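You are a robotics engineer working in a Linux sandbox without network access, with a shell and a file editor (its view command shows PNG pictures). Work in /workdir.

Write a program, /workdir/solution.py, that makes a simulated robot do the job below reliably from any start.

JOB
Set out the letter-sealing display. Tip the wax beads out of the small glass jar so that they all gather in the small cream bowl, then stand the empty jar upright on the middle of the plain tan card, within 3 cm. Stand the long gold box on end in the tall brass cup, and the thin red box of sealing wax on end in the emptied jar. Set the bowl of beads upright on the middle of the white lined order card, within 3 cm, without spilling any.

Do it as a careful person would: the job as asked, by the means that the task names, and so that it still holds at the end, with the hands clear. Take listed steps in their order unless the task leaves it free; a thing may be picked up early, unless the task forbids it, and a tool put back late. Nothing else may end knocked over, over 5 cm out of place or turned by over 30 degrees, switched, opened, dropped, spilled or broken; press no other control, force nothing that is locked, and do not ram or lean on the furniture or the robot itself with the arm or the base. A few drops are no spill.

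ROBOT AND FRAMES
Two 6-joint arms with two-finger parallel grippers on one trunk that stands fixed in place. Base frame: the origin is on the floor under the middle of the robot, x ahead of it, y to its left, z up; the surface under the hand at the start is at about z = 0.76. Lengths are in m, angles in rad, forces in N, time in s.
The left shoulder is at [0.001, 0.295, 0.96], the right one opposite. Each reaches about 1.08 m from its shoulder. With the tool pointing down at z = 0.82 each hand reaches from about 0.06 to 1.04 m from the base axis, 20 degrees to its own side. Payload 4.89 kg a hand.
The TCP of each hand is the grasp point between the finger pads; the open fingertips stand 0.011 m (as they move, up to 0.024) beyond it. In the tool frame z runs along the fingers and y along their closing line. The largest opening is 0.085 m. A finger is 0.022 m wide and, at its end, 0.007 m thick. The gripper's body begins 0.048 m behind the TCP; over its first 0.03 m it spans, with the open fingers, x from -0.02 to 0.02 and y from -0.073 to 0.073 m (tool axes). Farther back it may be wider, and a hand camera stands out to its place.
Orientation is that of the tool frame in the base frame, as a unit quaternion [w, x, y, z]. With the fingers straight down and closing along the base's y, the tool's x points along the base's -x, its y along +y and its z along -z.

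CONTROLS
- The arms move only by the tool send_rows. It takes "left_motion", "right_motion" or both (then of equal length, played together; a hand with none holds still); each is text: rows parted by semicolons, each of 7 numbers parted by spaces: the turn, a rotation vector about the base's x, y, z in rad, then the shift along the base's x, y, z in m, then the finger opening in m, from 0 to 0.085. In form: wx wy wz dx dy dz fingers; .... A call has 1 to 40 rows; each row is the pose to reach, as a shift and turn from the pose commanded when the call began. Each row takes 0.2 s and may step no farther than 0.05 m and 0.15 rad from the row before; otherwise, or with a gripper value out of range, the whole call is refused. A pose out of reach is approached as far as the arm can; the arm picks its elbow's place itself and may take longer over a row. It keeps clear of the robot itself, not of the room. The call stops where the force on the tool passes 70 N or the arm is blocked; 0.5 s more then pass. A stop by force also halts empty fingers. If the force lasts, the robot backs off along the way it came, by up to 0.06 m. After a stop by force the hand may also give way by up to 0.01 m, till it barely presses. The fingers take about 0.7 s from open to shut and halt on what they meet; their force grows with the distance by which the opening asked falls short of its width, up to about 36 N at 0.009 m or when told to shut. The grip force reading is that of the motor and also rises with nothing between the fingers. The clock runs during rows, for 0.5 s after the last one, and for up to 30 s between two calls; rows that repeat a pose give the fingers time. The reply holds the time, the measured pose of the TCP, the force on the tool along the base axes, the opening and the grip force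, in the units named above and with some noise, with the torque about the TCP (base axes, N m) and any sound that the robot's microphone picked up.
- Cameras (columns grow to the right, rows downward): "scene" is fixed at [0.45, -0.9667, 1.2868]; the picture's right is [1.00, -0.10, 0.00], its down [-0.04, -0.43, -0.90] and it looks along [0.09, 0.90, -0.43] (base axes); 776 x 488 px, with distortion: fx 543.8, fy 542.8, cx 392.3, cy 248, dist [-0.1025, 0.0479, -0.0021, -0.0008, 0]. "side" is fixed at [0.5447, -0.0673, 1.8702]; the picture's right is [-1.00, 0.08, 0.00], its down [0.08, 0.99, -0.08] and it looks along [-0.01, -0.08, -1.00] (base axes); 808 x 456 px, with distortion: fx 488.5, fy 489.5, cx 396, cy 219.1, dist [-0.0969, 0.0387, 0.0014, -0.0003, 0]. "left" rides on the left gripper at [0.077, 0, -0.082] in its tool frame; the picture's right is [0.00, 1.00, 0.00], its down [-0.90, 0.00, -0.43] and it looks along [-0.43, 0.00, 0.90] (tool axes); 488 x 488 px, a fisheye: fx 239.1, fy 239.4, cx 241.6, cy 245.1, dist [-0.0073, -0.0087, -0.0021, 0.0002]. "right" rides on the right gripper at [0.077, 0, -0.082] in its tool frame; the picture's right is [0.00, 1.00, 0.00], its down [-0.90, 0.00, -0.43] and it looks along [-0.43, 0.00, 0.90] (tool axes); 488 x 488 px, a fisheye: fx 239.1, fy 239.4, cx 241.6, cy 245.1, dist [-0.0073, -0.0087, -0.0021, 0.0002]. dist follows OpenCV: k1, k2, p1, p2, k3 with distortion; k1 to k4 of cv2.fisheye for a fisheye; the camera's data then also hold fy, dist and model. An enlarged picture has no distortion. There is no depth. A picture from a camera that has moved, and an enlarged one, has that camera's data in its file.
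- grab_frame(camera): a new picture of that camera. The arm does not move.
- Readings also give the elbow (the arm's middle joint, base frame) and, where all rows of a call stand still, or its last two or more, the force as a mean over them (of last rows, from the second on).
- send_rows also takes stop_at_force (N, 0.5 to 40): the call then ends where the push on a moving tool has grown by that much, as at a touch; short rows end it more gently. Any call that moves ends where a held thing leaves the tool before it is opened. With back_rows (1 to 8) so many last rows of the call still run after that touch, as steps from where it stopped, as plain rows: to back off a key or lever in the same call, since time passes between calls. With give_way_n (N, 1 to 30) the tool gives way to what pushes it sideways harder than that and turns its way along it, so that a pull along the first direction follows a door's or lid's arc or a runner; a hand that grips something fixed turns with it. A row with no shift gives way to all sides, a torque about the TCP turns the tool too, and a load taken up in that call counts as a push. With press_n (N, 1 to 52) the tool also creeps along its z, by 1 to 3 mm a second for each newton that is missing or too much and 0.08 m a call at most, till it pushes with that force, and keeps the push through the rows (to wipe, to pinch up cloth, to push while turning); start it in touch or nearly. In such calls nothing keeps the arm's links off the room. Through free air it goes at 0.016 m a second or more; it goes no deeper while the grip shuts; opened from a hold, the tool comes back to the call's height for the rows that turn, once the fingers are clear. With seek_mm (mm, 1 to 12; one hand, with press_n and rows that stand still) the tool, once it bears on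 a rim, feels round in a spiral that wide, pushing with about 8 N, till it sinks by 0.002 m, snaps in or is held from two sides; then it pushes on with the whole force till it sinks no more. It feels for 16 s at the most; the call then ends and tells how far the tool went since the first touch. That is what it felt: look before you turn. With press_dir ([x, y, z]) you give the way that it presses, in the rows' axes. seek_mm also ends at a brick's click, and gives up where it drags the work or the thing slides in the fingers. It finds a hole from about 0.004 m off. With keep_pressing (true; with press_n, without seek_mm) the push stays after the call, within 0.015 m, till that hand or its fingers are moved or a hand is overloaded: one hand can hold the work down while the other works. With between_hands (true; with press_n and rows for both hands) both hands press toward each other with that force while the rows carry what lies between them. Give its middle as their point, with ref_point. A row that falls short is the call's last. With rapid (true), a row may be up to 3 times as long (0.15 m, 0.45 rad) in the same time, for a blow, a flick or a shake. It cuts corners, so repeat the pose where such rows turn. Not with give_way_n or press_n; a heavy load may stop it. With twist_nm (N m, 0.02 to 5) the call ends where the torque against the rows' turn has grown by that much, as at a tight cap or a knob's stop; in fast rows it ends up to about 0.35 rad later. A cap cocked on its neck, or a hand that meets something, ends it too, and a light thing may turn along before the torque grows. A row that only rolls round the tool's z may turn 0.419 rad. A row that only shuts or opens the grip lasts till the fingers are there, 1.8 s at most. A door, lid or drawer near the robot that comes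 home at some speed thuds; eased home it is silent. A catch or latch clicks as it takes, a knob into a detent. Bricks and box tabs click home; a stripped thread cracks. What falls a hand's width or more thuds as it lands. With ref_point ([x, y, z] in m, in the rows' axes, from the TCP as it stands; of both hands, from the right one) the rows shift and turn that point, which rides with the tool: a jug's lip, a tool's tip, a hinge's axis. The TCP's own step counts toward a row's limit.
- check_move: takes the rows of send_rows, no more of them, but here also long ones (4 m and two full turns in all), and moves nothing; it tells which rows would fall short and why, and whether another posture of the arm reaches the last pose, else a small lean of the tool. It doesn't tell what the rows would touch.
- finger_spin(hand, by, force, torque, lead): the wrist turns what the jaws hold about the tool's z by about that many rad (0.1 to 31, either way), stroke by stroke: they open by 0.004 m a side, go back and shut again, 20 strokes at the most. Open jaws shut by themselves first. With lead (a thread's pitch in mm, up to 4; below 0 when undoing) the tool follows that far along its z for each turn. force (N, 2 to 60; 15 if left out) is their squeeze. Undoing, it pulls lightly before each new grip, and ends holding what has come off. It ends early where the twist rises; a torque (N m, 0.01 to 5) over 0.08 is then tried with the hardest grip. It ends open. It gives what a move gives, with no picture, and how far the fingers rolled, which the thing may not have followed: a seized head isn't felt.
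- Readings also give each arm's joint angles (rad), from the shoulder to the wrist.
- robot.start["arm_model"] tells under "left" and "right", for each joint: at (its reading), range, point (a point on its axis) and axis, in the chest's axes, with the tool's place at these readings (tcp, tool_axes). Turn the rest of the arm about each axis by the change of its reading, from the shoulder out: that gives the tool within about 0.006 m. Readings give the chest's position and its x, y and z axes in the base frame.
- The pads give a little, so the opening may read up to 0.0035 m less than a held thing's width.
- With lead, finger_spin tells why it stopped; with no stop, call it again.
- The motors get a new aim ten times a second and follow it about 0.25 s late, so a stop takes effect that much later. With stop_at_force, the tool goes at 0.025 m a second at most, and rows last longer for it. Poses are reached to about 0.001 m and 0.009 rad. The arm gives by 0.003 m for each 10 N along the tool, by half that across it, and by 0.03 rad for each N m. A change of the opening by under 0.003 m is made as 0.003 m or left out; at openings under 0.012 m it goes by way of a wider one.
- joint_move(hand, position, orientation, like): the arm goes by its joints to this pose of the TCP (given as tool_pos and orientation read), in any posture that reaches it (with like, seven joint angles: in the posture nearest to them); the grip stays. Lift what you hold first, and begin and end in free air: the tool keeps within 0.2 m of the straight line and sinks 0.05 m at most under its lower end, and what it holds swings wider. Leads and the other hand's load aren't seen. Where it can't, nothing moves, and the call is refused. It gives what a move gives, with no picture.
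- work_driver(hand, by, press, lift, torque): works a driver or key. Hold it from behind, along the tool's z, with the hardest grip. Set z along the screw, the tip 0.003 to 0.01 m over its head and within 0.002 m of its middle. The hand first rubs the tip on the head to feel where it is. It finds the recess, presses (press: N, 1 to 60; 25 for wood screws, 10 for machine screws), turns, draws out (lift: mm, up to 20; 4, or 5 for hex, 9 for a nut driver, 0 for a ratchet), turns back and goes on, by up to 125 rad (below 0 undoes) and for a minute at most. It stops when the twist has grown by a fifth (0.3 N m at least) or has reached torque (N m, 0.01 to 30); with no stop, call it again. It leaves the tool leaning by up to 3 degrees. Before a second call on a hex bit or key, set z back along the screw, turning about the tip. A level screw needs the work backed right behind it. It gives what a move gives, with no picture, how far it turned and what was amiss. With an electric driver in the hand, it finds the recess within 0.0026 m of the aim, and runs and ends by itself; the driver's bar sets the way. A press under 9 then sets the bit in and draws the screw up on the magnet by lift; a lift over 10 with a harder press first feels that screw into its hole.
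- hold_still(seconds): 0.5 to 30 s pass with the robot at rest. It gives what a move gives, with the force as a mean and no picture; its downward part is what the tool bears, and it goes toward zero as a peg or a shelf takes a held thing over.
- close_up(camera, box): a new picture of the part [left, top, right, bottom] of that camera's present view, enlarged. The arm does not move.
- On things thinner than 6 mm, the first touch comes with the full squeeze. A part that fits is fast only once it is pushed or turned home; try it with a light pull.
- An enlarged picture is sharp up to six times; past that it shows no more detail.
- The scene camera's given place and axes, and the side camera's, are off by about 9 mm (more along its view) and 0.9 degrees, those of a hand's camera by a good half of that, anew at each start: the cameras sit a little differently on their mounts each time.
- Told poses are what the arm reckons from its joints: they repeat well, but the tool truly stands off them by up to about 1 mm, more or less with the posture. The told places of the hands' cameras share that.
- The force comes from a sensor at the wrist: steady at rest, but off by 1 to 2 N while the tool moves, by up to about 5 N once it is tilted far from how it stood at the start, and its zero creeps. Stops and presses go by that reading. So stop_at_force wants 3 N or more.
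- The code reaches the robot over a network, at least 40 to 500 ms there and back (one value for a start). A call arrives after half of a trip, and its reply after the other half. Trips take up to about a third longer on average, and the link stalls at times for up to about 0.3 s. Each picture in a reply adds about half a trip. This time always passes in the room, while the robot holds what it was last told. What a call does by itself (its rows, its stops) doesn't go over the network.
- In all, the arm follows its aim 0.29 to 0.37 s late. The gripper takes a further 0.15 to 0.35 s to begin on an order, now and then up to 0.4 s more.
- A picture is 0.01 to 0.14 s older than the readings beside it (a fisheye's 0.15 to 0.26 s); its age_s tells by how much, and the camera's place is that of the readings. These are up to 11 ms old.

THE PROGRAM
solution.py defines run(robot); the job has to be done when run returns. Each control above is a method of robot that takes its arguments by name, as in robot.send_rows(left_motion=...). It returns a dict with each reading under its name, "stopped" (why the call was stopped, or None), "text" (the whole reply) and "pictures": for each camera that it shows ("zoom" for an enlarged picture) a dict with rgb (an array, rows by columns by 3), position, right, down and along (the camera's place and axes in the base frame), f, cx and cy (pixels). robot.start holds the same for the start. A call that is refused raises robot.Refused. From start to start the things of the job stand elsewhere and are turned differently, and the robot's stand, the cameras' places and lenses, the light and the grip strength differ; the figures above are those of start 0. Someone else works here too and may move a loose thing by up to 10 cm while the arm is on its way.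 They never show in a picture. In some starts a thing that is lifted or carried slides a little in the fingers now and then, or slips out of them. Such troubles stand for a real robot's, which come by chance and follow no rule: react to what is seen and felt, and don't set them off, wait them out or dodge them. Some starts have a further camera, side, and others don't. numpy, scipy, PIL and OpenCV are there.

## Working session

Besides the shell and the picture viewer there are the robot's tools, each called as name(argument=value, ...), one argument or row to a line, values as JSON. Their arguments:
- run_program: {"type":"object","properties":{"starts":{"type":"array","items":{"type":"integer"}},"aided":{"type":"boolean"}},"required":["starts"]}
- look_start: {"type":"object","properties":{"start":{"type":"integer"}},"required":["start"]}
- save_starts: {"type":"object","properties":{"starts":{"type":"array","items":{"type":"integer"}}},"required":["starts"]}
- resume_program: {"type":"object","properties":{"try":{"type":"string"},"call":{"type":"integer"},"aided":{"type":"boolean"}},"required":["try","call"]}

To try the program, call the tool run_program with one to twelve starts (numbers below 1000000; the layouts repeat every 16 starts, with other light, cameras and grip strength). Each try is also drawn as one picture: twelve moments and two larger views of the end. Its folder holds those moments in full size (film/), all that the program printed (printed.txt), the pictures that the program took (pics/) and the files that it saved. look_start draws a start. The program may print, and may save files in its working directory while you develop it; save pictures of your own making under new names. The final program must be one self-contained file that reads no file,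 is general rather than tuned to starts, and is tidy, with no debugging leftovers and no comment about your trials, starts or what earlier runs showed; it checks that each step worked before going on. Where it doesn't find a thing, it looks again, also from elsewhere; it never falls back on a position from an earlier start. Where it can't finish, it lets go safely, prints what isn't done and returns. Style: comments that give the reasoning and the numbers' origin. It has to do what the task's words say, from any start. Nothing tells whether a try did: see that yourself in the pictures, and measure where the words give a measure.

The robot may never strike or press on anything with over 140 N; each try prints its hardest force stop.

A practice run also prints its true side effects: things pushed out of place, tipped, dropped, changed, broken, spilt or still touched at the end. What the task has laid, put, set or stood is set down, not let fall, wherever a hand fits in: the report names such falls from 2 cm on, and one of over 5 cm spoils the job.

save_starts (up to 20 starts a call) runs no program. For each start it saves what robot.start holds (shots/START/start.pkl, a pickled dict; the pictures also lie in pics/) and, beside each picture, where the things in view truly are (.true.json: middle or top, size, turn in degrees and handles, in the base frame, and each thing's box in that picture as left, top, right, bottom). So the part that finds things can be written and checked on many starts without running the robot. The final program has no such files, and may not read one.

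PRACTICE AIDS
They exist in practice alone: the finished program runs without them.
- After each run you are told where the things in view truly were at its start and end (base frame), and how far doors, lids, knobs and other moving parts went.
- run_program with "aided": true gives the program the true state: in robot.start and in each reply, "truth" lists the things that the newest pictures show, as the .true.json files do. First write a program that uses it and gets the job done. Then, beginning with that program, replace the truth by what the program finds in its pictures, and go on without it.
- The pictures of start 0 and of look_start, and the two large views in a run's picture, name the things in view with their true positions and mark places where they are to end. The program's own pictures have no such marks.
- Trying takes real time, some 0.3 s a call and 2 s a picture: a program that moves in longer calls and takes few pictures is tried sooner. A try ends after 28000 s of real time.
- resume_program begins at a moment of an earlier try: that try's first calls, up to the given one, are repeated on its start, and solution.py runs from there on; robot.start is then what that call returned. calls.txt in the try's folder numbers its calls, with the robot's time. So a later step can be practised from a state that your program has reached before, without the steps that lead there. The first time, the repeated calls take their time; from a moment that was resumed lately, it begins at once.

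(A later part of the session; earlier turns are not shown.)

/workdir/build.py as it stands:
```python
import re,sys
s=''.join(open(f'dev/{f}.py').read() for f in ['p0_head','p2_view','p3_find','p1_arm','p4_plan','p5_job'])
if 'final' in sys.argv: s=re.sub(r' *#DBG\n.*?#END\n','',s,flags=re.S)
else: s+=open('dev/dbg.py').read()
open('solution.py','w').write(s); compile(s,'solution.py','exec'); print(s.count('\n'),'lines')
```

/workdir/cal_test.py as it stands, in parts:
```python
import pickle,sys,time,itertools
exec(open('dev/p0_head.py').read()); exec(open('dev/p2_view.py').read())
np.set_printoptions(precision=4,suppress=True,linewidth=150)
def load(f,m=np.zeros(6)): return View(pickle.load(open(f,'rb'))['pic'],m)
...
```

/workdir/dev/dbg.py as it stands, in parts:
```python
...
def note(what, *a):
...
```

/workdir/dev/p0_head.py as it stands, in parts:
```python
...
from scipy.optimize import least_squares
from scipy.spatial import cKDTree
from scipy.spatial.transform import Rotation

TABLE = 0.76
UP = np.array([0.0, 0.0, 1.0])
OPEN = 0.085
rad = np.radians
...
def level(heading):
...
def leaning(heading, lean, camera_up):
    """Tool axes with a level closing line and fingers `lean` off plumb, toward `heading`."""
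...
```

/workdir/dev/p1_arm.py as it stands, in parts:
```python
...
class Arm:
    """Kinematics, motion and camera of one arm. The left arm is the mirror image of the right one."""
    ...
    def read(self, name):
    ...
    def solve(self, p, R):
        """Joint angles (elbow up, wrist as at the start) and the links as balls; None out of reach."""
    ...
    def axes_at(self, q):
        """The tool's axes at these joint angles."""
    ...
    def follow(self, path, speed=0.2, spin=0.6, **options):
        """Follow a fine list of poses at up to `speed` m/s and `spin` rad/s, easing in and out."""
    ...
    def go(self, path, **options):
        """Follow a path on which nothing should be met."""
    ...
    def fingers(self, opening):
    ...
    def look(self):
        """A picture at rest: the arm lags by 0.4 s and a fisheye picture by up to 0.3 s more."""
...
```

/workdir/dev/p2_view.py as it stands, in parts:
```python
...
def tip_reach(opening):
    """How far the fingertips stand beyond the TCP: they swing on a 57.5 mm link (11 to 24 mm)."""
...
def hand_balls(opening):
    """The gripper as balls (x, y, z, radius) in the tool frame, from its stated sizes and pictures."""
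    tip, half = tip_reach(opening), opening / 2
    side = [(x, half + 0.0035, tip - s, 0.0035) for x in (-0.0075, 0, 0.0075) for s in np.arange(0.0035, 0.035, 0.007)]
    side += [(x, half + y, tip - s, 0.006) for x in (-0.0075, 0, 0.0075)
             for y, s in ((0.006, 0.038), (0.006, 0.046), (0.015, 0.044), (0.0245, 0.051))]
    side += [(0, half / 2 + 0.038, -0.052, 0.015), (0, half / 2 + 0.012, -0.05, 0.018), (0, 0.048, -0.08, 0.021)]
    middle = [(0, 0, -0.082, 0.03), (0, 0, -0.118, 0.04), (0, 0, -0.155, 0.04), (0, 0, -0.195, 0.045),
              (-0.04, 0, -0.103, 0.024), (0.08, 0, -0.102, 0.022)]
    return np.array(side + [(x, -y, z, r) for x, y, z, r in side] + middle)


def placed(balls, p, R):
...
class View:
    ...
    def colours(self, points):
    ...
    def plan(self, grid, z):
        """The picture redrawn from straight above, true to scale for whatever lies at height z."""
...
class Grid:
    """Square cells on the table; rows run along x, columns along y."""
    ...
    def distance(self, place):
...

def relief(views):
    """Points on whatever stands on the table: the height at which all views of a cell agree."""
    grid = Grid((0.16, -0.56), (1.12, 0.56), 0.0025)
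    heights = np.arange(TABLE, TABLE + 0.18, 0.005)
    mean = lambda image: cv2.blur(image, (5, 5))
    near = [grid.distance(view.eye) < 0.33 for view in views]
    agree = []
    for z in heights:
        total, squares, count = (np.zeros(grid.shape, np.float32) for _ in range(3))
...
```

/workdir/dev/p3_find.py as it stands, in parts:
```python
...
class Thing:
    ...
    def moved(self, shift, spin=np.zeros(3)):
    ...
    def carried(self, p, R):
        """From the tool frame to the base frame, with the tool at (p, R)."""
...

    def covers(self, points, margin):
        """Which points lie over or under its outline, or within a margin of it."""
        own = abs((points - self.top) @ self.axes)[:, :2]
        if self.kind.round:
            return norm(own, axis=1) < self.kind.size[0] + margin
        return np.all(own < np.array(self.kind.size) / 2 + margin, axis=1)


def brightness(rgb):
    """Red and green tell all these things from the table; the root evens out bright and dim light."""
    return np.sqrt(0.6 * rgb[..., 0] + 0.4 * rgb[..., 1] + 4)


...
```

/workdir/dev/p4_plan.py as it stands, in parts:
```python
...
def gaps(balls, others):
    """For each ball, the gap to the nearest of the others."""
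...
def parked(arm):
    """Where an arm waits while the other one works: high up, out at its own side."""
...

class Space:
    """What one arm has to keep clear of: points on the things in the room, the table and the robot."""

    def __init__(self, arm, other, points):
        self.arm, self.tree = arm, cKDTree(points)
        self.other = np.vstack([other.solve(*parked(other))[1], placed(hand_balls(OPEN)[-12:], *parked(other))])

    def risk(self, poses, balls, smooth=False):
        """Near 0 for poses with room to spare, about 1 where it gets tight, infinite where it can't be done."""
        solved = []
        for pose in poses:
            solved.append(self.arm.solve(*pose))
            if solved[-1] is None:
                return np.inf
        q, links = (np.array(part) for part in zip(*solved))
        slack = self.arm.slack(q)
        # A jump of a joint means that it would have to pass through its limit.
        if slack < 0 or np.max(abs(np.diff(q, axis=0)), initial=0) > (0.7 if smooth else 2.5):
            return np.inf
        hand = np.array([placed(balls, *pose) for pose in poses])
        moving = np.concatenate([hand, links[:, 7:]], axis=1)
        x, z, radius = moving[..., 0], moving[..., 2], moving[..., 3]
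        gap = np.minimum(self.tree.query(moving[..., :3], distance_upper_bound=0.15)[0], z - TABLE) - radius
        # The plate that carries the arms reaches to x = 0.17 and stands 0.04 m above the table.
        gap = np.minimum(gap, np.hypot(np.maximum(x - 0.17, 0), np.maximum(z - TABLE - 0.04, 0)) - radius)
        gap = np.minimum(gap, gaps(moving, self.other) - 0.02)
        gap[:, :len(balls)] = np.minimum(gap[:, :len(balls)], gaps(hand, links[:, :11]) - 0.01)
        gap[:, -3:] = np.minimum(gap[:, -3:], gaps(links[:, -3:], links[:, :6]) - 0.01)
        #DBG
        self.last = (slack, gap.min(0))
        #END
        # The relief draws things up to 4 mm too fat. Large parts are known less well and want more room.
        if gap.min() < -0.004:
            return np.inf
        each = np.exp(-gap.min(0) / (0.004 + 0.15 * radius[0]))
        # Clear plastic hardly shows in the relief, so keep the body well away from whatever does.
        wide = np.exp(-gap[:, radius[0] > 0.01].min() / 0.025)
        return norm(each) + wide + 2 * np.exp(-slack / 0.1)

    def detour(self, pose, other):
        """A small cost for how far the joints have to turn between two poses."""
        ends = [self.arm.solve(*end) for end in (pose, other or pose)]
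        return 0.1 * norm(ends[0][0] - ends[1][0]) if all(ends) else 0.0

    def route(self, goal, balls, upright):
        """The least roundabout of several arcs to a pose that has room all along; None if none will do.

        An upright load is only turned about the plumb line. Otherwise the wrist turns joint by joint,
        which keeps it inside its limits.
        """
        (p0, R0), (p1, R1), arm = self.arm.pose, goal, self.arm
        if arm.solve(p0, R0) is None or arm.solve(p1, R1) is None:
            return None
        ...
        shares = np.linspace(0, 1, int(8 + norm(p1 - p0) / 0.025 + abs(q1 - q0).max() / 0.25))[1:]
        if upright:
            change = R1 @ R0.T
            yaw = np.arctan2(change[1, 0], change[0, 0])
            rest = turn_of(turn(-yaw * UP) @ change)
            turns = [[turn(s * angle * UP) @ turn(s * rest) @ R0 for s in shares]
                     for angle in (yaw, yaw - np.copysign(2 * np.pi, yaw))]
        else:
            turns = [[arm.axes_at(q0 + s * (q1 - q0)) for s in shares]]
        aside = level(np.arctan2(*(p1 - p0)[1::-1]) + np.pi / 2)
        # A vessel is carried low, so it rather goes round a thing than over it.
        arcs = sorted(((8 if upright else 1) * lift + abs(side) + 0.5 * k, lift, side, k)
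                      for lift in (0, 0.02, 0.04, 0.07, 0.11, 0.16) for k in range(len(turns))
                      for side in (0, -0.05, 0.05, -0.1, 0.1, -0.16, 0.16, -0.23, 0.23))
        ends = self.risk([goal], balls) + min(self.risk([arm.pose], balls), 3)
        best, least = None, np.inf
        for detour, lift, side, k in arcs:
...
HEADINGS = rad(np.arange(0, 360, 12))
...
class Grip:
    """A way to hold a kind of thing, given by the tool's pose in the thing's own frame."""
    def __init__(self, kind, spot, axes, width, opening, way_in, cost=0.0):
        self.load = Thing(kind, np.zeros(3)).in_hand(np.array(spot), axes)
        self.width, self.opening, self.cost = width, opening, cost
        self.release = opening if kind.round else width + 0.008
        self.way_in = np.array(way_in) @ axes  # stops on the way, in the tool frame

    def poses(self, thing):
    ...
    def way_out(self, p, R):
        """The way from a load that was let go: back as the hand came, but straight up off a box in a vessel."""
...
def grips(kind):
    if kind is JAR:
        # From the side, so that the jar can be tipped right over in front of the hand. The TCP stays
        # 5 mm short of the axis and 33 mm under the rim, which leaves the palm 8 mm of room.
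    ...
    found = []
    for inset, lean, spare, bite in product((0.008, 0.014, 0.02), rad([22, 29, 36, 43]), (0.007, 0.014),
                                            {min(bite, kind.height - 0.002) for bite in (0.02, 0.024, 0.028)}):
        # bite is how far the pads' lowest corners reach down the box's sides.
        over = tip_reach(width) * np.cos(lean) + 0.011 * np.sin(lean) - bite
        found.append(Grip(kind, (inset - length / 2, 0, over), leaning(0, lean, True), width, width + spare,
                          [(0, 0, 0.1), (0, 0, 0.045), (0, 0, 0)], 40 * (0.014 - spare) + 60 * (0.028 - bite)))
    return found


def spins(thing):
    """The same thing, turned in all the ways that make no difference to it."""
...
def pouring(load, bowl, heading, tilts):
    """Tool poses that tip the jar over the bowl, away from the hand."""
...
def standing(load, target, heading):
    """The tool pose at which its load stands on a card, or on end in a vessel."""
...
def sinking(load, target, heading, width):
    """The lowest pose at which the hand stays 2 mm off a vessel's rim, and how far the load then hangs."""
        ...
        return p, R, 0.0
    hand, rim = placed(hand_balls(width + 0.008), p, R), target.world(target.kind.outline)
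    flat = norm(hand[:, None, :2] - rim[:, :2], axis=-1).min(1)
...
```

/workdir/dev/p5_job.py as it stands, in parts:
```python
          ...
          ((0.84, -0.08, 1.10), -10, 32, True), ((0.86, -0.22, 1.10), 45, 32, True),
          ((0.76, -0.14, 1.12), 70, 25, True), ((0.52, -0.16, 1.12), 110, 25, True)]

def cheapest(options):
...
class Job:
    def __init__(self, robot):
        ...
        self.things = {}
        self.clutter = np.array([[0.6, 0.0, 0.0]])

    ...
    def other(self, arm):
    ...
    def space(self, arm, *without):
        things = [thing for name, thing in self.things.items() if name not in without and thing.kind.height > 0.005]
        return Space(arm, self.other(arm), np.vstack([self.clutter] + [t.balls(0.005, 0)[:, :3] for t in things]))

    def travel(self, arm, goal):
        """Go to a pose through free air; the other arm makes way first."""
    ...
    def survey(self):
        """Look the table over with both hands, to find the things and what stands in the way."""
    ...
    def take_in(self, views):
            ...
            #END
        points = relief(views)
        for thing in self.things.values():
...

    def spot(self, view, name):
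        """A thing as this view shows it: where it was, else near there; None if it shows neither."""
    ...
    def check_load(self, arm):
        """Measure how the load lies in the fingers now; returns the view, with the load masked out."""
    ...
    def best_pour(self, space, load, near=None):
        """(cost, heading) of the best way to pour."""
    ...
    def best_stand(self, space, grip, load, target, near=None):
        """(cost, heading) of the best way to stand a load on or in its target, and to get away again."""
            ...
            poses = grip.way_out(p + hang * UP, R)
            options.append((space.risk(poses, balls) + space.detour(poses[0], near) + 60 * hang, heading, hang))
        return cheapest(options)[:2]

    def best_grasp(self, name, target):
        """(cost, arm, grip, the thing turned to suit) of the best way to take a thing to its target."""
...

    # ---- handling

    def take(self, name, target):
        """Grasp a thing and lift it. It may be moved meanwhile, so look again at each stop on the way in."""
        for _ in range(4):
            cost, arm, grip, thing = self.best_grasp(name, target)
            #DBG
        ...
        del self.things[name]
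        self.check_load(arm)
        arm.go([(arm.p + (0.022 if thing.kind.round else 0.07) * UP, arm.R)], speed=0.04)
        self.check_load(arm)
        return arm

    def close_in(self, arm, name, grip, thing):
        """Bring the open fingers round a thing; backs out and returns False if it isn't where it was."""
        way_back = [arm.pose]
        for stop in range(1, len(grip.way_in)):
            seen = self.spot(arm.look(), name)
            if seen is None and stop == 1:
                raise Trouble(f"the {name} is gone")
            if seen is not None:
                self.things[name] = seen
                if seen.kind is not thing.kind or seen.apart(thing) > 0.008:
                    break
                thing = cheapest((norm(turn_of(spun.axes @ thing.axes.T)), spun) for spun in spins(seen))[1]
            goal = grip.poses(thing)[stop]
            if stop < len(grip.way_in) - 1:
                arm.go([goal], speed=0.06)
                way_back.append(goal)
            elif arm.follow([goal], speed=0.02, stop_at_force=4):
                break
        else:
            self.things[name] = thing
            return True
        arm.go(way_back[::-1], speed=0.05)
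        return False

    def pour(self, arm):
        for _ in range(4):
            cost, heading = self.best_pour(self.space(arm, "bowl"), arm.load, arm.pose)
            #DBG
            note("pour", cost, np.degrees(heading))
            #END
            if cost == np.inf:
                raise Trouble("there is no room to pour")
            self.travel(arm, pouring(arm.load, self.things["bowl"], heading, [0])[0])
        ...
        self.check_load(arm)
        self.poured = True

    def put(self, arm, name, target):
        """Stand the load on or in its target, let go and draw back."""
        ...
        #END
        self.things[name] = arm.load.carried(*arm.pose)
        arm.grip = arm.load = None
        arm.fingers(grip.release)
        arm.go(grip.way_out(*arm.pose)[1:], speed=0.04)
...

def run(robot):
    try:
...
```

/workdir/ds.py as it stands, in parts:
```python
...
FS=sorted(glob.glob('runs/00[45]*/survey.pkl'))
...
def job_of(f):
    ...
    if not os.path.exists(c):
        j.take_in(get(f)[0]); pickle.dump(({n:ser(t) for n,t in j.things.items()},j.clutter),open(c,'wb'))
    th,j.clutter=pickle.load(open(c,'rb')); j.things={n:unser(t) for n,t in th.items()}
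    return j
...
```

View /workdir/v/a.png

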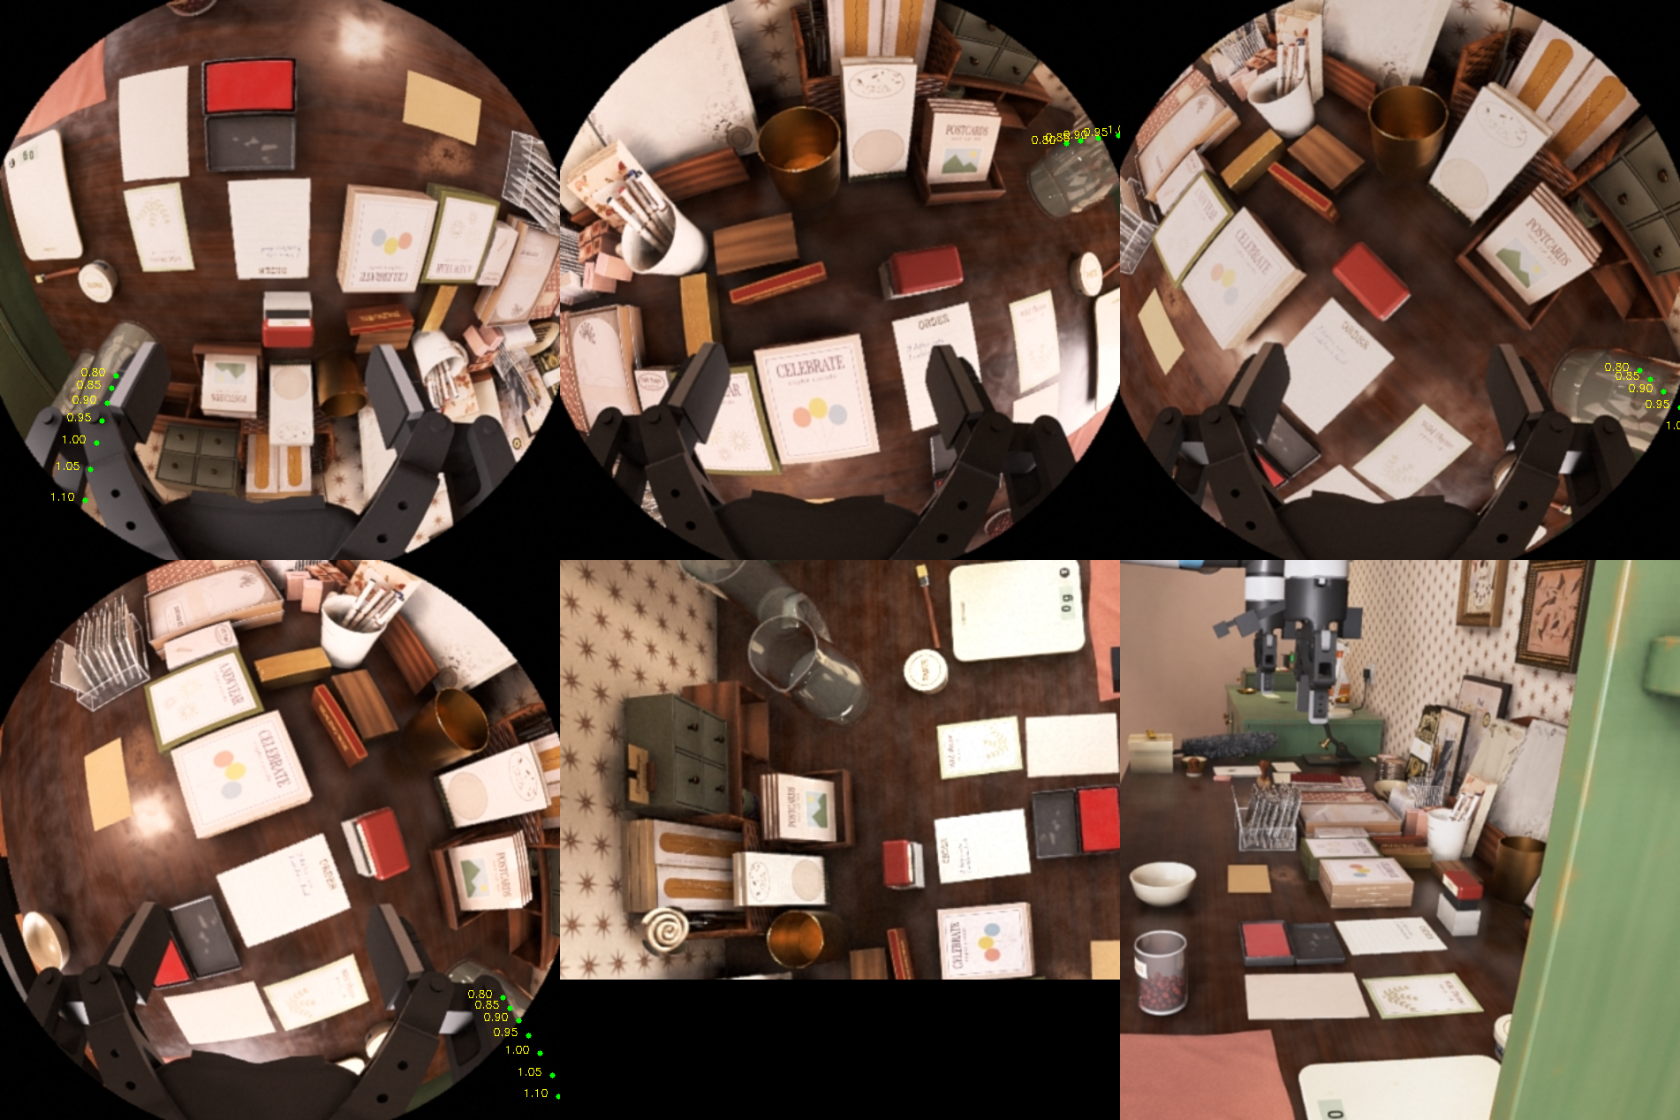

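```bash
cd /workdir && python - <<'E'
s=open('dev/p2_view.py').read()
a=s.index("    side = [(x, half + 0.0035"); b=s.index("    middle = [(0, 0, -0.082")
s=s[:a]+'''    pad = [(x, 0.0035, s, 0.0035) for x in (-0.0075, 0, 0.0075) for s in np.arange(0.0035, 0.035, 0.007)]
    # From 6.5 mm above the tip a bracket backs the pad; it runs out to the pins of the linkage.
    bracket = [(x, 0.005 + 0.4 * s, s, 0.004) for x in (-0.003, 0.003) for s in np.arange(0.0105, 0.045, 0.008)]
    bracket += [(0, 0.01, 0.028, 0.006), (0, 0.011, 0.038, 0.007)]
    pins = [(x, y, s, 0.006) for x in (-0.008, 0, 0.008) for y, s in ((0.007, 0.045), (0.025, 0.051))]
    side = [(x, half + y, tip - s, radius) for x, y, s, radius in pad + bracket + pins]
    side += [(0, half / 2 + 0.038, -0.052, 0.015), (0, half / 2 + 0.012, -0.05, 0.018), (0, 0.048, -0.08, 0.021)]
'''+s[b:]
a=s.index("def relief(views):")
s=s[:a]+'''def outside(across, along):
    """Signed distance to a corner, from the signed distances to its two faces."""
    return np.hypot(np.maximum(across, 0), np.maximum(along, 0)) + np.minimum(np.maximum(across, along), 0)


class Relief:
    """What stands on the table besides the job's things: each cell at the height where all views agree."""

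    grid = Grid((0.16, -0.56), (1.12, 0.56), 0.0025)
    heights = np.arange(TABLE, TABLE + 0.18, 0.005)

    def __init__(self, views, things):
        layer, sure = self.sweep(views)
        points = np.dstack([self.grid.xy, self.heights[layer]])
        for thing in things:
            around, over = thing.beside(points), points[..., 2] - thing.top[2]
            if thing.kind.round:
                sure &= (around > 0.012) | ((around > 0) & (over > 0.02))
            elif thing.kind.height > 0.005:
                sure &= (around > 0.008) | ((around > -0.003) & (over > 0.008))
        # Chance matches are single cells, or specks of under a square centimetre that stand all alone.
        shifts = list(product(range(-3, 4), repeat=2))
        sure &= sum(np.roll(sure, s, (0, 1)) & (abs(np.roll(layer, s, (0, 1)) - layer) <= 1) for s in shifts) >= 7
        sure &= cv2.boxFilter(sure.astype(np.float32), -1, (25, 25), normalize=False) >= 24
        way_to = lambda cells: cv2.distanceTransform((~cells).astype(np.uint8), cv2.DIST_L2, 5).clip(0, 200)
        solid = [sure & (layer >= k) for k in range(len(self.heights))]
        # The matching window draws every outline at least 3 mm too fat.
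        self.flat = np.dstack([way_to(cells) - way_to(~cells) for cells in solid]) * self.grid.cell + 0.003

    def cells(self, places):
        index = np.rint((places - self.grid.xy[0, 0]) / self.grid.cell).astype(int)
        return tuple(np.clip(index[..., k], 0, self.grid.shape[k] - 1) for k in (0, 1))

    def sweep(self, views):
        """For each cell the index of its best height, and whether something is sure to be there."""
        grid, heights = self.grid, self.heights
        mean = lambda image: cv2.blur(image, (5, 5))
        near = [grid.distance(view.eye) < 0.33 for view in views]
        agree = []
        for z in heights:
            total, squares, count = (np.zeros(grid.shape, np.float32) for _ in range(3))
            for view, close in zip(views, near):
                rgb, free = view.plan(grid, z)
                seen = close & (cv2.erode(free.astype(np.uint8), np.ones((7, 7))) > 0)
                grey = np.sqrt(0.5 * (rgb[..., 0] + rgb[..., 1]))
                detail = grey - mean(grey)
                detail *= seen / np.sqrt(np.abs(mean(detail * detail)) + 0.15 ** 2)
                total, squares, count = total + detail, squares + detail * detail, count + seen
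            # Mean correlation over all pairs of views; few views agree by chance, so they count for less.
            agree.append((total * total - squares) / (count * (count - 1) + 10))
        scores = np.array([mean(layer) for layer in agree])
        layer, best = scores.argmax(0), scores.max(0)
        # Near the cameras the views overlap less and chance matches are more common.
        least = np.interp(heights[layer], (TABLE + 0.11, TABLE + 0.17), (0.23, 0.36))
        sure = (best > least) & (np.take_along_axis(np.array(agree), layer[None], 0)[0] > least) & (layer >= 2)
        # A ghost is made of edges that lie elsewhere: along its lines of sight there is a better match.
        points = np.column_stack([grid.xy[sure], heights[layer[sure]]])
        votes, voters = 0, 0
        for view, close in zip(views, near):
            along = (heights - view.eye[2]) / (points[:, 2:] - view.eye[2])
            rows, columns = self.cells(view.eye[:2] + along[..., None] * (points[:, None, :2] - view.eye[:2]))
            rival = scores[np.arange(len(heights)), rows, columns].max(1)
            voter = close[sure] & view.colours(points[None])[1][0]
            votes, voters = votes + (voter & (rival < best[sure] + 0.03)), voters + voter
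        sure[sure] = (votes >= 3) & (2 * votes > voters)
        return layer, sure

    def gap(self, points):
        return outside(self.flat[self.cells(points[..., :2])], points[..., 2:] - self.heights).min(-1)
'''
open('dev/p2_view.py','w').write(s)

s=open('dev/p3_find.py').read()
a=s.index("    def covers("); b=s.index("def brightness")
s=s[:a]+'''    def beside(self, points):
        """How far points lie outside its outline, seen along its up axis."""
        own = abs((points - self.top) @ self.axes)
        if self.kind.round:
            return np.hypot(own[..., 0], own[..., 1]) - self.kind.size[0]
        return outside(own[..., 0] - self.kind.size[0] / 2, own[..., 1] - self.kind.size[1] / 2)

    def gap(self, points):
        half = self.kind.height / 2
        return outside(self.beside(points), abs((points - self.top) @ self.axes[:, 2] + half) - half)


'''+s[b:]
open('dev/p3_find.py','w').write(s)

s=open('dev/p4_plan.py').read()
a=s.index("class Space:"); b=s.index("    def detour(")
s=s[:a]+'''class Space:
    """What one arm has to keep clear of: the table and what is on it, the wall and the robot itself."""

    def __init__(self, arm, other, relief, things, wall):
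        self.arm, self.relief, self.things, self.wall = arm, relief, things, wall
        self.other = np.vstack([other.solve(*parked(other))[1], placed(hand_balls(OPEN)[-9:], *parked(other))])

    def room(self, points):
        """How far points are from the things in the room."""
        x, z = points[..., 0], points[..., 2] - TABLE
        # The plate that carries the arms reaches to x = 0.17 and stands 0.04 m above the table.
        # Tall things along the wall rise out of the relief; until there is one, stay above its reach.
        found = [outside(x - 0.17, z - 0.04), outside(self.wall - x, 0.24 - z),
                 self.relief.gap(points) if self.relief else z - 0.18]
        return np.min(found + [thing.gap(points) for thing in self.things], axis=0)

    def risk(self, poses, balls, smooth=False):
        """Near 0 for poses with room to spare, about 1 where it gets tight, infinite where it can't be done."""
        solved = []
        for pose in poses:
            solved.append(self.arm.solve(*pose))
            if solved[-1] is None:
                return np.inf
        q, links = (np.array(part) for part in zip(*solved))
        slack = self.arm.slack(q)
        # A jump of a joint means that it would have to pass through its limit.
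        if slack < 0 or np.max(abs(np.diff(q, axis=0)), initial=0) > (0.7 if smooth else 2.5):
            return np.inf
        moving = np.concatenate([[placed(balls, *pose) for pose in poses], links[:, 7:]], axis=1)
        radius = moving[0, :, 3]
        gap = np.minimum(self.room(moving[..., :3]), moving[..., 2] - TABLE + 0.002) - radius
        large = radius > 0.01
        hand = large & (np.arange(len(radius)) < len(balls))
        gap[:, large] = np.minimum(gap[:, large], gaps(moving[:, large], self.other) - 0.02)
        own = min(gaps(moving[:, hand], links[:, :11]).min(), gaps(links[:, -3:], links[:, :6]).min())
        #DBG
        self.last = (slack, gap.min(0), own)
        #END
        if gap.min() < -0.002 or own < 0.008:
            return np.inf
        # Large parts are known less well and want more room: clear plastic hardly shows in the relief.
        return (np.exp(-gap[:, ~large].min() / 0.004) * 2 + np.exp(-gap[:, large].min() / 0.008) * 3
                + np.exp(-gap[:, large].min() / 0.03) + np.exp(-own / 0.015) + 2 * np.exp(-slack / 0.1))

'''+s[b:]
s=s.replace("[[arm.axes_at(q0 + s * (q1 - q0)) for s in shares]]","[[arm.axes_at(q0 + s * (q1 - q0)) for s in shares]]")
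s=s.replace("product((0.008, 0.014, 0.02), rad([22, 29, 36, 43]), (0.007, 0.014),","product((0.002, 0.008, 0.014, 0.024), rad([22, 29, 36, 43]), (0.007, 0.014),")
s=s.replace("for bite in (0.02, 0.024, 0.028)","for bite in (0.018, 0.023, 0.028)")
s=s.replace('''        found.append(Grip(kind, (inset - length / 2, 0, over), leaning(0, lean, True), width, width + spare,
                          [(0, 0, 0.1), (0, 0, 0.045), (0, 0, 0)], 40 * (0.014 - spare) + 60 * (0.028 - bite)))''','''        cost = 30 * (0.014 - spare) + 60 * (0.028 - bite) + 0.7 * np.exp(-inset / 0.008)
        found.append(Grip(kind, (inset - length / 2, 0, over), leaning(0, lean, True), width, width + spare,
                          [(0, 0, 0.1), (0, 0, 0.045), (0, 0, 0)], cost))''')
open('dev/p4_plan.py','w').write(s)

s=open('dev/p5_job.py').read()
s=s.replace("self.clutter = np.array([[0.6, 0.0, 0.0]])","self.relief = None")
a=s.index("        return Space(arm, self.other(arm), np.vstack("); b=s.index("    def travel(")
s=s[:a]+'''        wall = max([0.97] + [thing.top[0] for thing in self.things.values()]) + 0.035
        return Space(arm, self.other(arm), self.relief, things, wall)

'''+s[b:]
a=s.index("        points = relief(views)"); b=s.index("    def spot(")
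s=s[:a]+"        self.relief = Relief(views, self.things.values())\n\n"+s[b:]
s=s.replace('''          ((0.76, -0.14, 1.12), 70, 25, True), ((0.52, -0.16, 1.12), 110, 25, True)]''','''          ((0.76, -0.14, 1.12), 70, 25, True), ((0.68, -0.34, 1.12), 90, 25, True),
          ((0.50, -0.36, 1.12), 110, 25, True)]''')
a=s.index("    def best_grasp("); b=s.index("    # ---- handling")
s=s[:a]+'''    def best_grasp(self, name, later):
        """(cost, arm, grip, the thing turned to suit) of the best way to take a thing.

        later(arm, grip) gives the cost of what is to follow, and the pose at which that begins.
        """
        thing, options = self.things[name], []
        for arm in self.arms:
            space = self.space(arm, name)
            for grip in grips(thing.kind):
                balls = hand_balls(grip.opening)
                ways = [(grip.cost + space.risk(grip.poses(spun), balls), spun) for spun in spins(thing)]
                options.append((cheapest(ways)[0], arm, grip, space, ways))
        best = (np.inf, None, None, None)
        for least, arm, grip, space, ways in sorted(options, key=lambda option: option[0]):
            if least < best[0]:
                rest, pose = later(arm, grip)
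                best = cheapest([best] + [(cost + rest + space.detour(grip.poses(spun)[-1], pose), arm, grip, spun)
                                          for cost, spun in ways])
        return best

    def to_stand(self, name, target):
        def later(arm, grip):
            cost, heading = self.best_stand(self.space(arm, name, target), grip, grip.load, self.things[target])
            return cost, standing(grip.load, self.things[target], heading)
        return later

    def to_pour(self, arm, grip):
        cost, heading = self.best_pour(self.space(arm, "jar", "bowl"), grip.load)
        cost += self.to_stand("jar", "tan card")(arm, grip)[0]
        return cost, pouring(grip.load, self.things["bowl"], heading, [0])[0]

    def best_shift(self, arm, grip, box, neighbour):
        """(cost, shift) of the best short, straight way for a box to leave its neighbour room for a finger."""
        space = self.space(arm, box.kind.name)
        body, hand = box.balls(0.01, 0)[:, :3], hand_balls(grip.opening)
        options = [(np.inf, np.zeros(3))]
        for heading, far in product(HEADINGS, (0.012, 0.018, 0.025, 0.035, 0.05)):
            shift = far * level(heading)
            apart = neighbour.beside(body + shift).min()
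            if apart > 0.022 and min(space.room(body + s * shift).min() for s in (0.5, 1)) > -0.002:
                cost = min(space.risk(grip.poses(spun.moved(shift)), hand) for spun in spins(box))
                tight = np.exp(-space.room(body + shift).min() / 0.004) + 2 * np.exp((0.022 - apart) / 0.005)
                options.append((cost + tight + 5 * far, shift))
        return cheapest(options)

'''+s[b:]
s=s.replace("def take(self, name, target):","def take(self, name, later):").replace("self.best_grasp(name, target)","self.best_grasp(name, later)")
s=s.replace('''        self.check_load(arm)
        arm.go([(arm.p + (0.022 if thing.kind.round else 0.07) * UP, arm.R)], speed=0.04)
        self.check_load(arm)
        return arm
''','''        self.check_load(arm)
        return arm

    def lift(self, arm):
        """A vessel only has to clear the ink pad; a box has to come out from between its neighbours."""
        p, R = arm.pose
        rises = [0.022 * UP] if arm.load.kind.round else [0.055 * UP, 0.09 * UP - 0.03 * R[:, 2]]
        arm.go([(p + rise, R) for rise in rises], speed=0.05)
        self.check_load(arm)

    def make_room(self, name, other):
        """Move the other box a little aside where it lies too near for a finger (14 to 22 mm thick)."""
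        neighbour = self.things[name]
        if neighbour.beside(self.things[other].balls(0.01, 0)[:, :3]).min() > 0.02:
            return
        arm = self.take(other, lambda arm, grip: (0.0, None))
        box = arm.load.carried(*arm.pose)
        cost, shift = self.best_shift(arm, arm.grip, box, neighbour)
        #DBG
        note("shift", cost, shift)
        #END
        p, R = arm.pose
        arm.go([(p + 0.004 * UP, R)], speed=0.02)
        arm.follow([(p + shift + 0.004 * UP, R)], speed=0.02, stop_at_force=4)
        arm.follow([(arm.p - 0.008 * UP, R)], speed=0.005, stop_at_force=3)
        self.let_go(arm, other)

    def let_go(self, arm, name):
        grip = arm.grip
        self.things[name] = arm.load.carried(*arm.pose)
        arm.grip = arm.load = None
        arm.fingers(grip.release)
        arm.go(grip.way_out(*arm.pose)[1:], speed=0.04)
        #DBG
        note("left", name, self.things[name], arm.look())
        #END
''')
a=s.index("        self.things[name] = arm.load.carried(*arm.pose)\n        arm.grip = arm.load = None\n        arm.fingers(grip.release)", s.index("def put(")); b=s.index("def run(")
s=s[:a]+'''        self.let_go(arm, name)

    def work(self):
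        self.survey()
        arm = self.take("jar", self.to_pour)
        self.lift(arm)
        self.pour(arm)
        self.put(arm, "jar", "tan card")
        self.make_room("gold box", "red box")
        for name, target in (("gold box", "cup"), ("red box", "jar"), ("bowl", "order card")):
            arm = self.take(name, self.to_stand(name, target))
            self.lift(arm)
            self.put(arm, name, target)
        self.travel(arm, parked(arm))


'''+s[b:]
s=s.replace("        self.poured = True\n","")
open('dev/p5_job.py','w').write(s)
s=open('dev/p0_head.py').read().replace("from scipy.spatial import cKDTree\n",""); open('dev/p0_head.py','w').write(s)
s=open('ds.py').read()
s=s.replace("j.clutter),open(c,'wb'))","j.relief.flat.astype(np.float16)),open(c,'wb'))").replace("th,j.clutter=pickle.load(open(c,'rb'));","th,flat=pickle.load(open(c,'rb')); j.relief=Relief.__new__(Relief); j.relief.flat=flat.astype(np.float32);")
open('ds.py','w').write(s)
E
cat > t5.py <<'E'
from ds import *
D=np.degrees
for f in FS[int(sys.argv[1])::int(sys.argv[2])]:
    j=job_of(f); s=f.split('/')[1][9:].ljust(3); t0=time.time()
    for name,target in(('jar','tan card'),('red box',None),('gold box','cup'),('red box','jar'),('bowl','order card')):
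        if target is None and j.things['gold box'].beside(j.things[name].balls(.01,0)[:,:3]).min()>.02: continue
        c,arm,g,t=j.best_grasp(name,j.to_pour if name=='jar' else j.to_stand(name,target) if target else lambda a,g:(0,None))
        if arm is None: s+=' |'+name+' INF'; continue
        sp=j.space(arm,name); r=sp.risk(g.poses(t),hand_balls(g.opening)); p,R=g.poses(t)[-1]
        s+=' |%s%s %.1f h%.0f'%(name[0],arm.side[0].upper(),c,D(np.arctan2(t.axes[1,0],t.axes[0,0])))
        if 'box' in name: s+=' l%.0f o%.0f i%.0f z%.0f g%.0f'%(D(np.arccos(-R[2,2])),1000*g.opening,1000*((p-t.top)@t.axes[:,0]+t.kind.size[0]/2),1000*(p[2]-t.top[2]),1000*sp.last[1].min())
        near=g.poses(t)[-1]
        if target is None:
            c,sh=j.best_shift(arm,g,t,j.things['gold box']); s+=' sh%.1f %.0f,%.0f'%(c,*(1000*sh[:2])); j.things[name]=t.moved(sh); continue
        if name=='jar':
            c,h=j.best_pour(j.space(arm,name,'bowl'),g.load,near); s+=' P%.1f h%.0f'%(c,D(h)); near=pouring(g.load,j.things['bowl'],h,[0])[0]
        c,h=j.best_stand(j.space(arm,name,target),g,g.load,j.things[target],near); s+=' S%.1f h%.0f'%(c,D(h))
        if 'box' in name: s+=' hang%.0f'%(1000*sinking(g.load,j.things[target],h,g.width)[2])
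        j.things[name]=g.load.carried(*standing(g.load,j.things[target],h))
    print(s,'%.0fs'%(time.time()-t0),flush=True)
E
rm runs/00[45]*/job.pkl; export OMP_NUM_THREADS=1; time (python t5.py 0 2 > v/o0.txt 2>&1 & python t5.py 1 2 > v/o1.txt 2>&1; wait); cat v/o0.txt v/o1.txt
```

```text
0   |jR 0.9 h156 P0.3 h108 S0.5 h132 |gR 4.2 h-2 l29 o52 i14 z7 g6 S2.1 h192 hang17 |rR 1.6 h97 l22 o28 i14 z-1 g10 S0.6 h120 hang0 |bR 0.3 h-24 S0.2 h276 2s
3   |jR 0.9 h168 P0.3 h108 S0.5 h120 |gR 4.0 h96 l29 o45 i14 z7 g7 S1.6 h168 hang17 |rR 2.0 h0 l22 o28 i24 z-1 g8 S1.1 h300 hang9 |bR 0.3 h-48 S0.2 h276 2s
11  |jR 0.9 h108 P0.3 h108 S0.5 h108 |gL 4.4 h-94 l29 o45 i2 z-3 g3 S1.0 h168 hang3 |rR 2.0 h0 l22 o28 i24 z-1 g10 S1.1 h312 hang9 |bR 0.2 h-48 S0.1 h264 2s
14  |jR 0.8 h-132 P0.3 h264 S0.4 h300 |gold box INF |rR 2.9 h0 l43 o21 i14 z7 g6 S0.7 h288 hang7 |bR 0.2 h-60 S0.2 h252 1s
17  |jR 1.2 h120 P0.5 h96 S0.5 h108 |rR 2.3 h-0 l29 o21 i24 z9 g2 sh0.7 11,33 |gR 3.9 h-2 l36 o52 i8 z7 g4 S1.2 h180 hang11 |rR 1.4 h-0 l29 o28 i14 z-1 g10 S0.5 h252 hang0 |bR 0.2 h-84 S0.1 h240 2s
5   |jL 0.9 h-168 P0.4 h252 S0.5 h108 |rR 2.8 h0 l43 o21 i24 z7 g2 sh3.4 -2,18 |gR 4.6 h-2 l29 o45 i8 z7 g3 S1.6 h192 hang11 |rR 3.4 h0 l43 o28 i14 z2 g2 S0.5 h288 hang3 |bR 0.2 h-72 S0.1 h252 1s
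7   |jL 1.1 h180 P0.4 h108 S0.5 h120 |rR 2.9 h1 l36 o21 i24 z8 g1 sh0.9 11,33 |gR 3.9 h-2 l29 o52 i14 z7 g6 S1.9 h180 hang17 |rR 1.7 h1 l29 o28 i14 z-1 g7 S0.5 h264 hang0 |bR 0.2 h-60 S0.1 h264 2s
2   |jR 0.8 h108 P0.3 h120 S0.5 h132 |rR 2.2 h0 l22 o21 i24 z9 g3 sh0.7 8,24 |gR 3.9 h-2 l29 o52 i14 z7 g6 S1.9 h192 hang17 |rR 1.6 h0 l22 o28 i14 z-1 g8 S0.6 h252 hang0 |bR 0.2 h-36 S0.2 h276 2s
10  |jR 0.8 h132 P0.3 h96 S0.5 h132 |gR 5.5 h88 l29 o45 i2 z7 g-1 S0.9 h168 hang5 |rR 1.9 h-0 l22 o28 i24 z-1 g9 S1.1 h300 hang9 |bR 0.3 h-84 S0.1 h252 2s
13  |jR 1.8 h-48 P0.7 h108 S0.4 h96 |rR 2.1 h-0 l22 o21 i24 z9 g3 sh0.9 8,24 |gR 3.8 h-1 l29 o52 i8 z7 g5 S1.5 h180 hang11 |rR 1.7 h-0 l29 o28 i14 z-1 g7 S0.5 h288 hang0 |bR 0.2 h-72 S0.1 h264 2s
15  |jL 1.2 h-144 P0.5 h252 S0.5 h96 |gR 4.1 h-2 l36 o52 i24 z7 g9 S2.2 h180 hang27 |rL 1.6 h-94 l22 o21 i14 z-1 g7 S0.5 h264 hang0 |bR 0.2 h-60 S0.1 h252 2s
4   |jR 0.8 h132 P0.2 h120 S0.5 h96 |rR 2.1 h-0 l22 o21 i24 z9 g3 sh1.0 8,24 |gR 4.3 h-2 l36 o52 i24 z7 g7 S2.2 h180 hang27 |rR 1.7 h-0 l29 o28 i14 z-1 g7 S0.5 h264 hang0 |bR 0.3 h-48 S0.2 h276 2s
6   |jL 1.1 h-120 P0.4 h252 S0.5 h108 |gR 5.0 h101 l22 o52 i8 z7 g7 S2.4 h192 hang10 |rR 2.6 h0 l43 o28 i14 z7 g5 S0.7 h288 hang7 |bR 0.2 h-72 S0.1 h252 1s
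9   |jR 0.8 h108 P0.3 h108 S0.5 h120 |rR 2.6 h-0 l36 o21 i24 z8 g2 sh1.3 13,22 |gR 4.4 h-2 l29 o52 i14 z7 g3 S2.0 h192 hang17 |rR 2.0 h-0 l36 o28 i14 z3 g11 S0.5 h288 hang2 |bR 0.2 h-72 S0.1 h252 2s
real	2m12.252s
user	4m18.130s
sys	0m1.980s
```

```bash
cd /workdir && cat dev/p0_head.py dev/p2_view.py dev/p3_find.py dev/p1_arm.py > solution.py; cat >> solution.py <<'E'
def run(robot):
    a=Arm(robot,'right'); T=lambda r:[t for t in r['truth'] if t['name']=='wax bead jar'][0]
    c=np.array(T(robot.start)['centre']); R=leaning(0,0,False)
    w=a.fingers(.02); print(w)
    p=np.array([c[0],c[1]-.032-w/2-.014-.002,.845+tip_reach(w)])
    a.go([(p+.02*UP,R)])
    for d in (.005,.012,.019,.026,.033,.038):
        s=a.follow([(p-d*UP,R)],speed=.02,stop_at_force=6); r=robot.grab_frame(camera='right'); t=T(r)
        print(d,s,np.array(t['centre'])-c,t['tilt'],a.read('wrist_force'))
    a.go([(p+.02*UP,R)],speed=.04)
E
```

```text
(no output)
```

run_program(
  starts=[0],
  aided=true,
)

```text
start 0: the program ran to its end; ended at 19 s after 15 calls; force stops 0; side effects: none; picture: runs/007_start0/film.png
truly, at the start (base frame, m): wax bead jar middle [0.408, -0.303, 0.802], turned 60.0 degrees; small bowl middle [0.336, -0.167, 0.784], turned 78.0 degrees; kraft card middle [0.55, 0.03, 0.76], turned -93.0 degrees; gold sticker box middle [0.867, 0.083, 0.775], turned -92.0 degrees; brass cup top [1.024, -0.077, 0.764], turned -90.0 degrees; sealing wax box middle [0.887, -0.027, 0.783], turned 8.0 degrees; bead jar top [0.408, -0.303, 0.764], turned 60.0 degrees; order card middle [0.75, -0.205, 0.76], turned -88.0 degrees; sticker pack middle [0.546, 0.245, 0.817], turned -90.0 degrees; sticker pack middle [0.574, 0.25, 0.819], turned -90.0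 degrees; sticker pack middle [0.588, 0.255, 0.821], turned -90.0 degrees; sticker pack middle [0.632, 0.232, 0.825], turned -90.0 degrees; ink pad middle [0.59, -0.23, 0.768], turned -90.0 degrees; sticker pack middle [0.616, 0.248, 0.817], turned -90.0 degrees; sticker pack middle [0.602, 0.263, 0.817], turned -90.0 degrees; backing card middle [0.59, -0.36, 0.761], turned -92.0 degrees
truly, at the end (base frame, m): wax bead jar middle [0.408, -0.303, 0.802], turned 60.0 degrees; small bowl middle [0.336, -0.167, 0.784], turned 78.0 degrees; kraft card middle [0.55, 0.03, 0.76], turned -93.0 degrees; gold sticker box middle [0.867, 0.083, 0.775], turned -92.0 degrees; brass cup top [1.024, -0.077, 0.764], turned -90.0 degrees; sealing wax box middle [0.887, -0.027, 0.783], turned 8.0 degrees; bead jar top [0.408, -0.303, 0.764], turned 60.0 degrees; order card middle [0.75, -0.205, 0.76], turned -88.0 degrees; backing card middle [0.59, -0.36, 0.761], turned -92.0 degrees; ink pad middle [0.59, -0.23, 0.768], turned -90.0 degrees; wrapping cloth middle [0.389, -0.581, 0.76], its own corners [[0.233, -0.422, 0.761], [0.231, -0.725, 0.761], [0.535, -0.733, 0.761], [0.537, -0.431, 0.761]], 100% lying open; postal scale tare button middle [0.579, -0.655, 0.779], slid to -0.0 (shut 0.0, open 0.002); small print middle [0.744, -0.37, 0.761], its own corners [[0.675, -0.327, 0.76], [0.678, -0.417, 0.76], [0.813, -0.413, 0.76], [0.81, -0.323, 0.76]], 100% lying open; postal scale middle [0.665, -0.6, 0.769], turned -90.0 degrees; sticker pack middle [0.546, 0.245, 0.817], turned -90.0 degrees; sticker pack middle [0.574, 0.25, 0.819], turned -90.0 degrees
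truly, parts that move: postal scale tare button slides from 0 (shut) to 2 (open) mm: -0 at the start, -0 to -0 on the way, -0 at the end
0.02
0.005 None [0. 0. 0.] 0 [0.1 0.4 0.3]
0.012 None [0. 0. 0.] 0 [-0.1 -1.   0.2]
0.019 None [0. 0. 0.] 0 [-0.3  0.3  0.6]
0.026 None [0. 0. 0.] 0 [1.  0.  0.5]
0.033 None [0. 0. 0.] 0 [ 0.1 -0.2  1.4]
0.038 None [0. 0. 0.] 0 [0.1 0.2 0.8]
```

```bash
cd /workdir && python - <<'E'
s=open('dev/p2_view.py').read()
a=s.index("    # From 6.5 mm above"); b=s.index("    side = [(x, half + y")
s=s[:a]+'''    # From 6.5 mm above the tip a bracket, 7 mm thick, backs the pad; it ends in the pins of the linkage.
    bracket = [(x, 0.0105, s, 0.0035) for x in (-0.0035, 0.0035) for s in np.arange(0.01, 0.04, 0.007)]
    pins = [(x, y, s, 0.006) for x in (-0.008, 0, 0.008) for y, s in ((0.007, 0.045), (0.016, 0.048), (0.025, 0.051))]
'''+s[b:]
open('dev/p2_view.py','w').write(s)
s=open('dev/p5_job.py').read()
s=s.replace("+ 60 * hang, heading, hang))","+ (hang / 0.008) ** 2, heading, hang))")
s=s.replace("where it lies too near for a finger (14 to 22 mm thick)","where it lies too near for an open finger (14 mm and 4 mm of play)")
s=s.replace(".min() > 0.02:\n            return",".min() > 0.019:\n            return").replace("apart > 0.022 and","apart > 0.021 and").replace("(0.022 - apart) / 0.005","(0.021 - apart) / 0.005")
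open('dev/p5_job.py','w').write(s)
s=open('dev/p4_plan.py').read()
s=s.replace("else width + 0.008","else width + 0.007").replace("hand_balls(width + 0.008)","hand_balls(width + 0.007)")
open('dev/p4_plan.py','w').write(s)
E
export OMP_NUM_THREADS=1; time (python t5.py 0 2 > v/o0.txt 2>&1 & python t5.py 1 2 > v/o1.txt 2>&1; wait); cat v/o0.txt v/o1.txt | sed 's/|j[^|]*//; s/|b[^|]*//'; python build.py
```

```text
0   |gR 4.8 h-2 l36 o52 i8 z7 g1 S1.5 h180 hang7 |rR 1.6 h97 l22 o28 i14 z-1 g10 S0.6 h120 hang0 
3   |gR 4.3 h96 l29 o52 i8 z7 g9 S1.6 h168 hang8 |rR 2.6 h0 l22 o28 i14 z4 g3 S0.6 h300 hang1 
11  |gL 3.6 h-94 l36 o45 i8 z-3 g4 S0.6 h168 hang4 |rR 2.0 h0 l22 o28 i14 z-1 g5 S0.5 h312 hang0 
14  |gold box INF |rR 3.1 h0 l36 o21 i14 z3 g2 S0.4 h288 hang2 
17  |rR 2.3 h-0 l29 o21 i24 z9 g2 sh0.7 11,33 |gR 4.1 h-2 l36 o52 i8 z7 g4 S1.4 h180 hang7 |rR 1.4 h-0 l29 o28 i14 z-1 g10 S0.5 h252 hang0 
5   |rR 2.8 h0 l43 o21 i24 z7 g2 sh3.1 1,12 |gR 4.6 h-2 l36 o52 i8 z7 g2 S1.5 h180 hang7 |rR 3.3 h0 l43 o28 i14 z2 g2 S0.5 h288 hang4 
7   |rR 2.9 h1 l36 o21 i24 z8 g1 sh0.9 11,33 |gR 4.5 h-2 l36 o52 i8 z7 g2 S1.3 h180 hang7 |rR 1.6 h1 l29 o28 i14 z4 g12 S0.5 h264 hang2 
2   |rR 2.2 h0 l22 o21 i24 z9 g3 sh0.7 8,24 |gR 4.6 h-2 l29 o52 i8 z2 g2 S1.5 h192 hang6 |rR 1.6 h0 l22 o28 i14 z-1 g8 S0.6 h252 hang0 
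10  |gR 3.0 h88 l36 o52 i2 z7 g4 S0.4 h168 hang1 |rR 2.4 h-0 l36 o21 i14 z3 g4 S0.4 h288 hang2 
13  |rR 2.1 h-0 l22 o21 i24 z9 g3 sh0.9 8,24 |gR 4.1 h-1 l29 o52 i8 z7 g5 S1.8 h180 hang8 |rR 1.7 h-0 l29 o28 i14 z-1 g7 S0.5 h288 hang0 
15  |gR 4.8 h-2 l36 o52 i8 z7 g1 S1.4 h180 hang7 |rL 1.3 h-94 l22 o21 i14 z-1 g12 S0.5 h264 hang0 
4   |rR 2.1 h-0 l22 o21 i24 z9 g3 sh1.0 8,24 |gR 4.7 h-2 l36 o52 i8 z7 g1 S1.4 h180 hang7 |rR 1.6 h-0 l29 o28 i14 z4 g10 S0.5 h264 hang2 
6   |gR 4.9 h101 l22 o52 i2 z7 g11 S2.1 h192 hang2 |rR 2.6 h0 l36 o21 i14 z3 g4 S0.4 h288 hang2 
9   |rR 2.6 h-0 l36 o21 i24 z8 g2 sh1.2 13,22 |gR 5.0 h-2 l29 o45 i8 z7 g2 S1.9 h192 hang8 |rR 1.9 h-0 l36 o28 i14 z3 g11 S0.4 h288 hang2 
1252 lines
real	0m13.582s
user	0m24.679s
sys	0m0.347s
```

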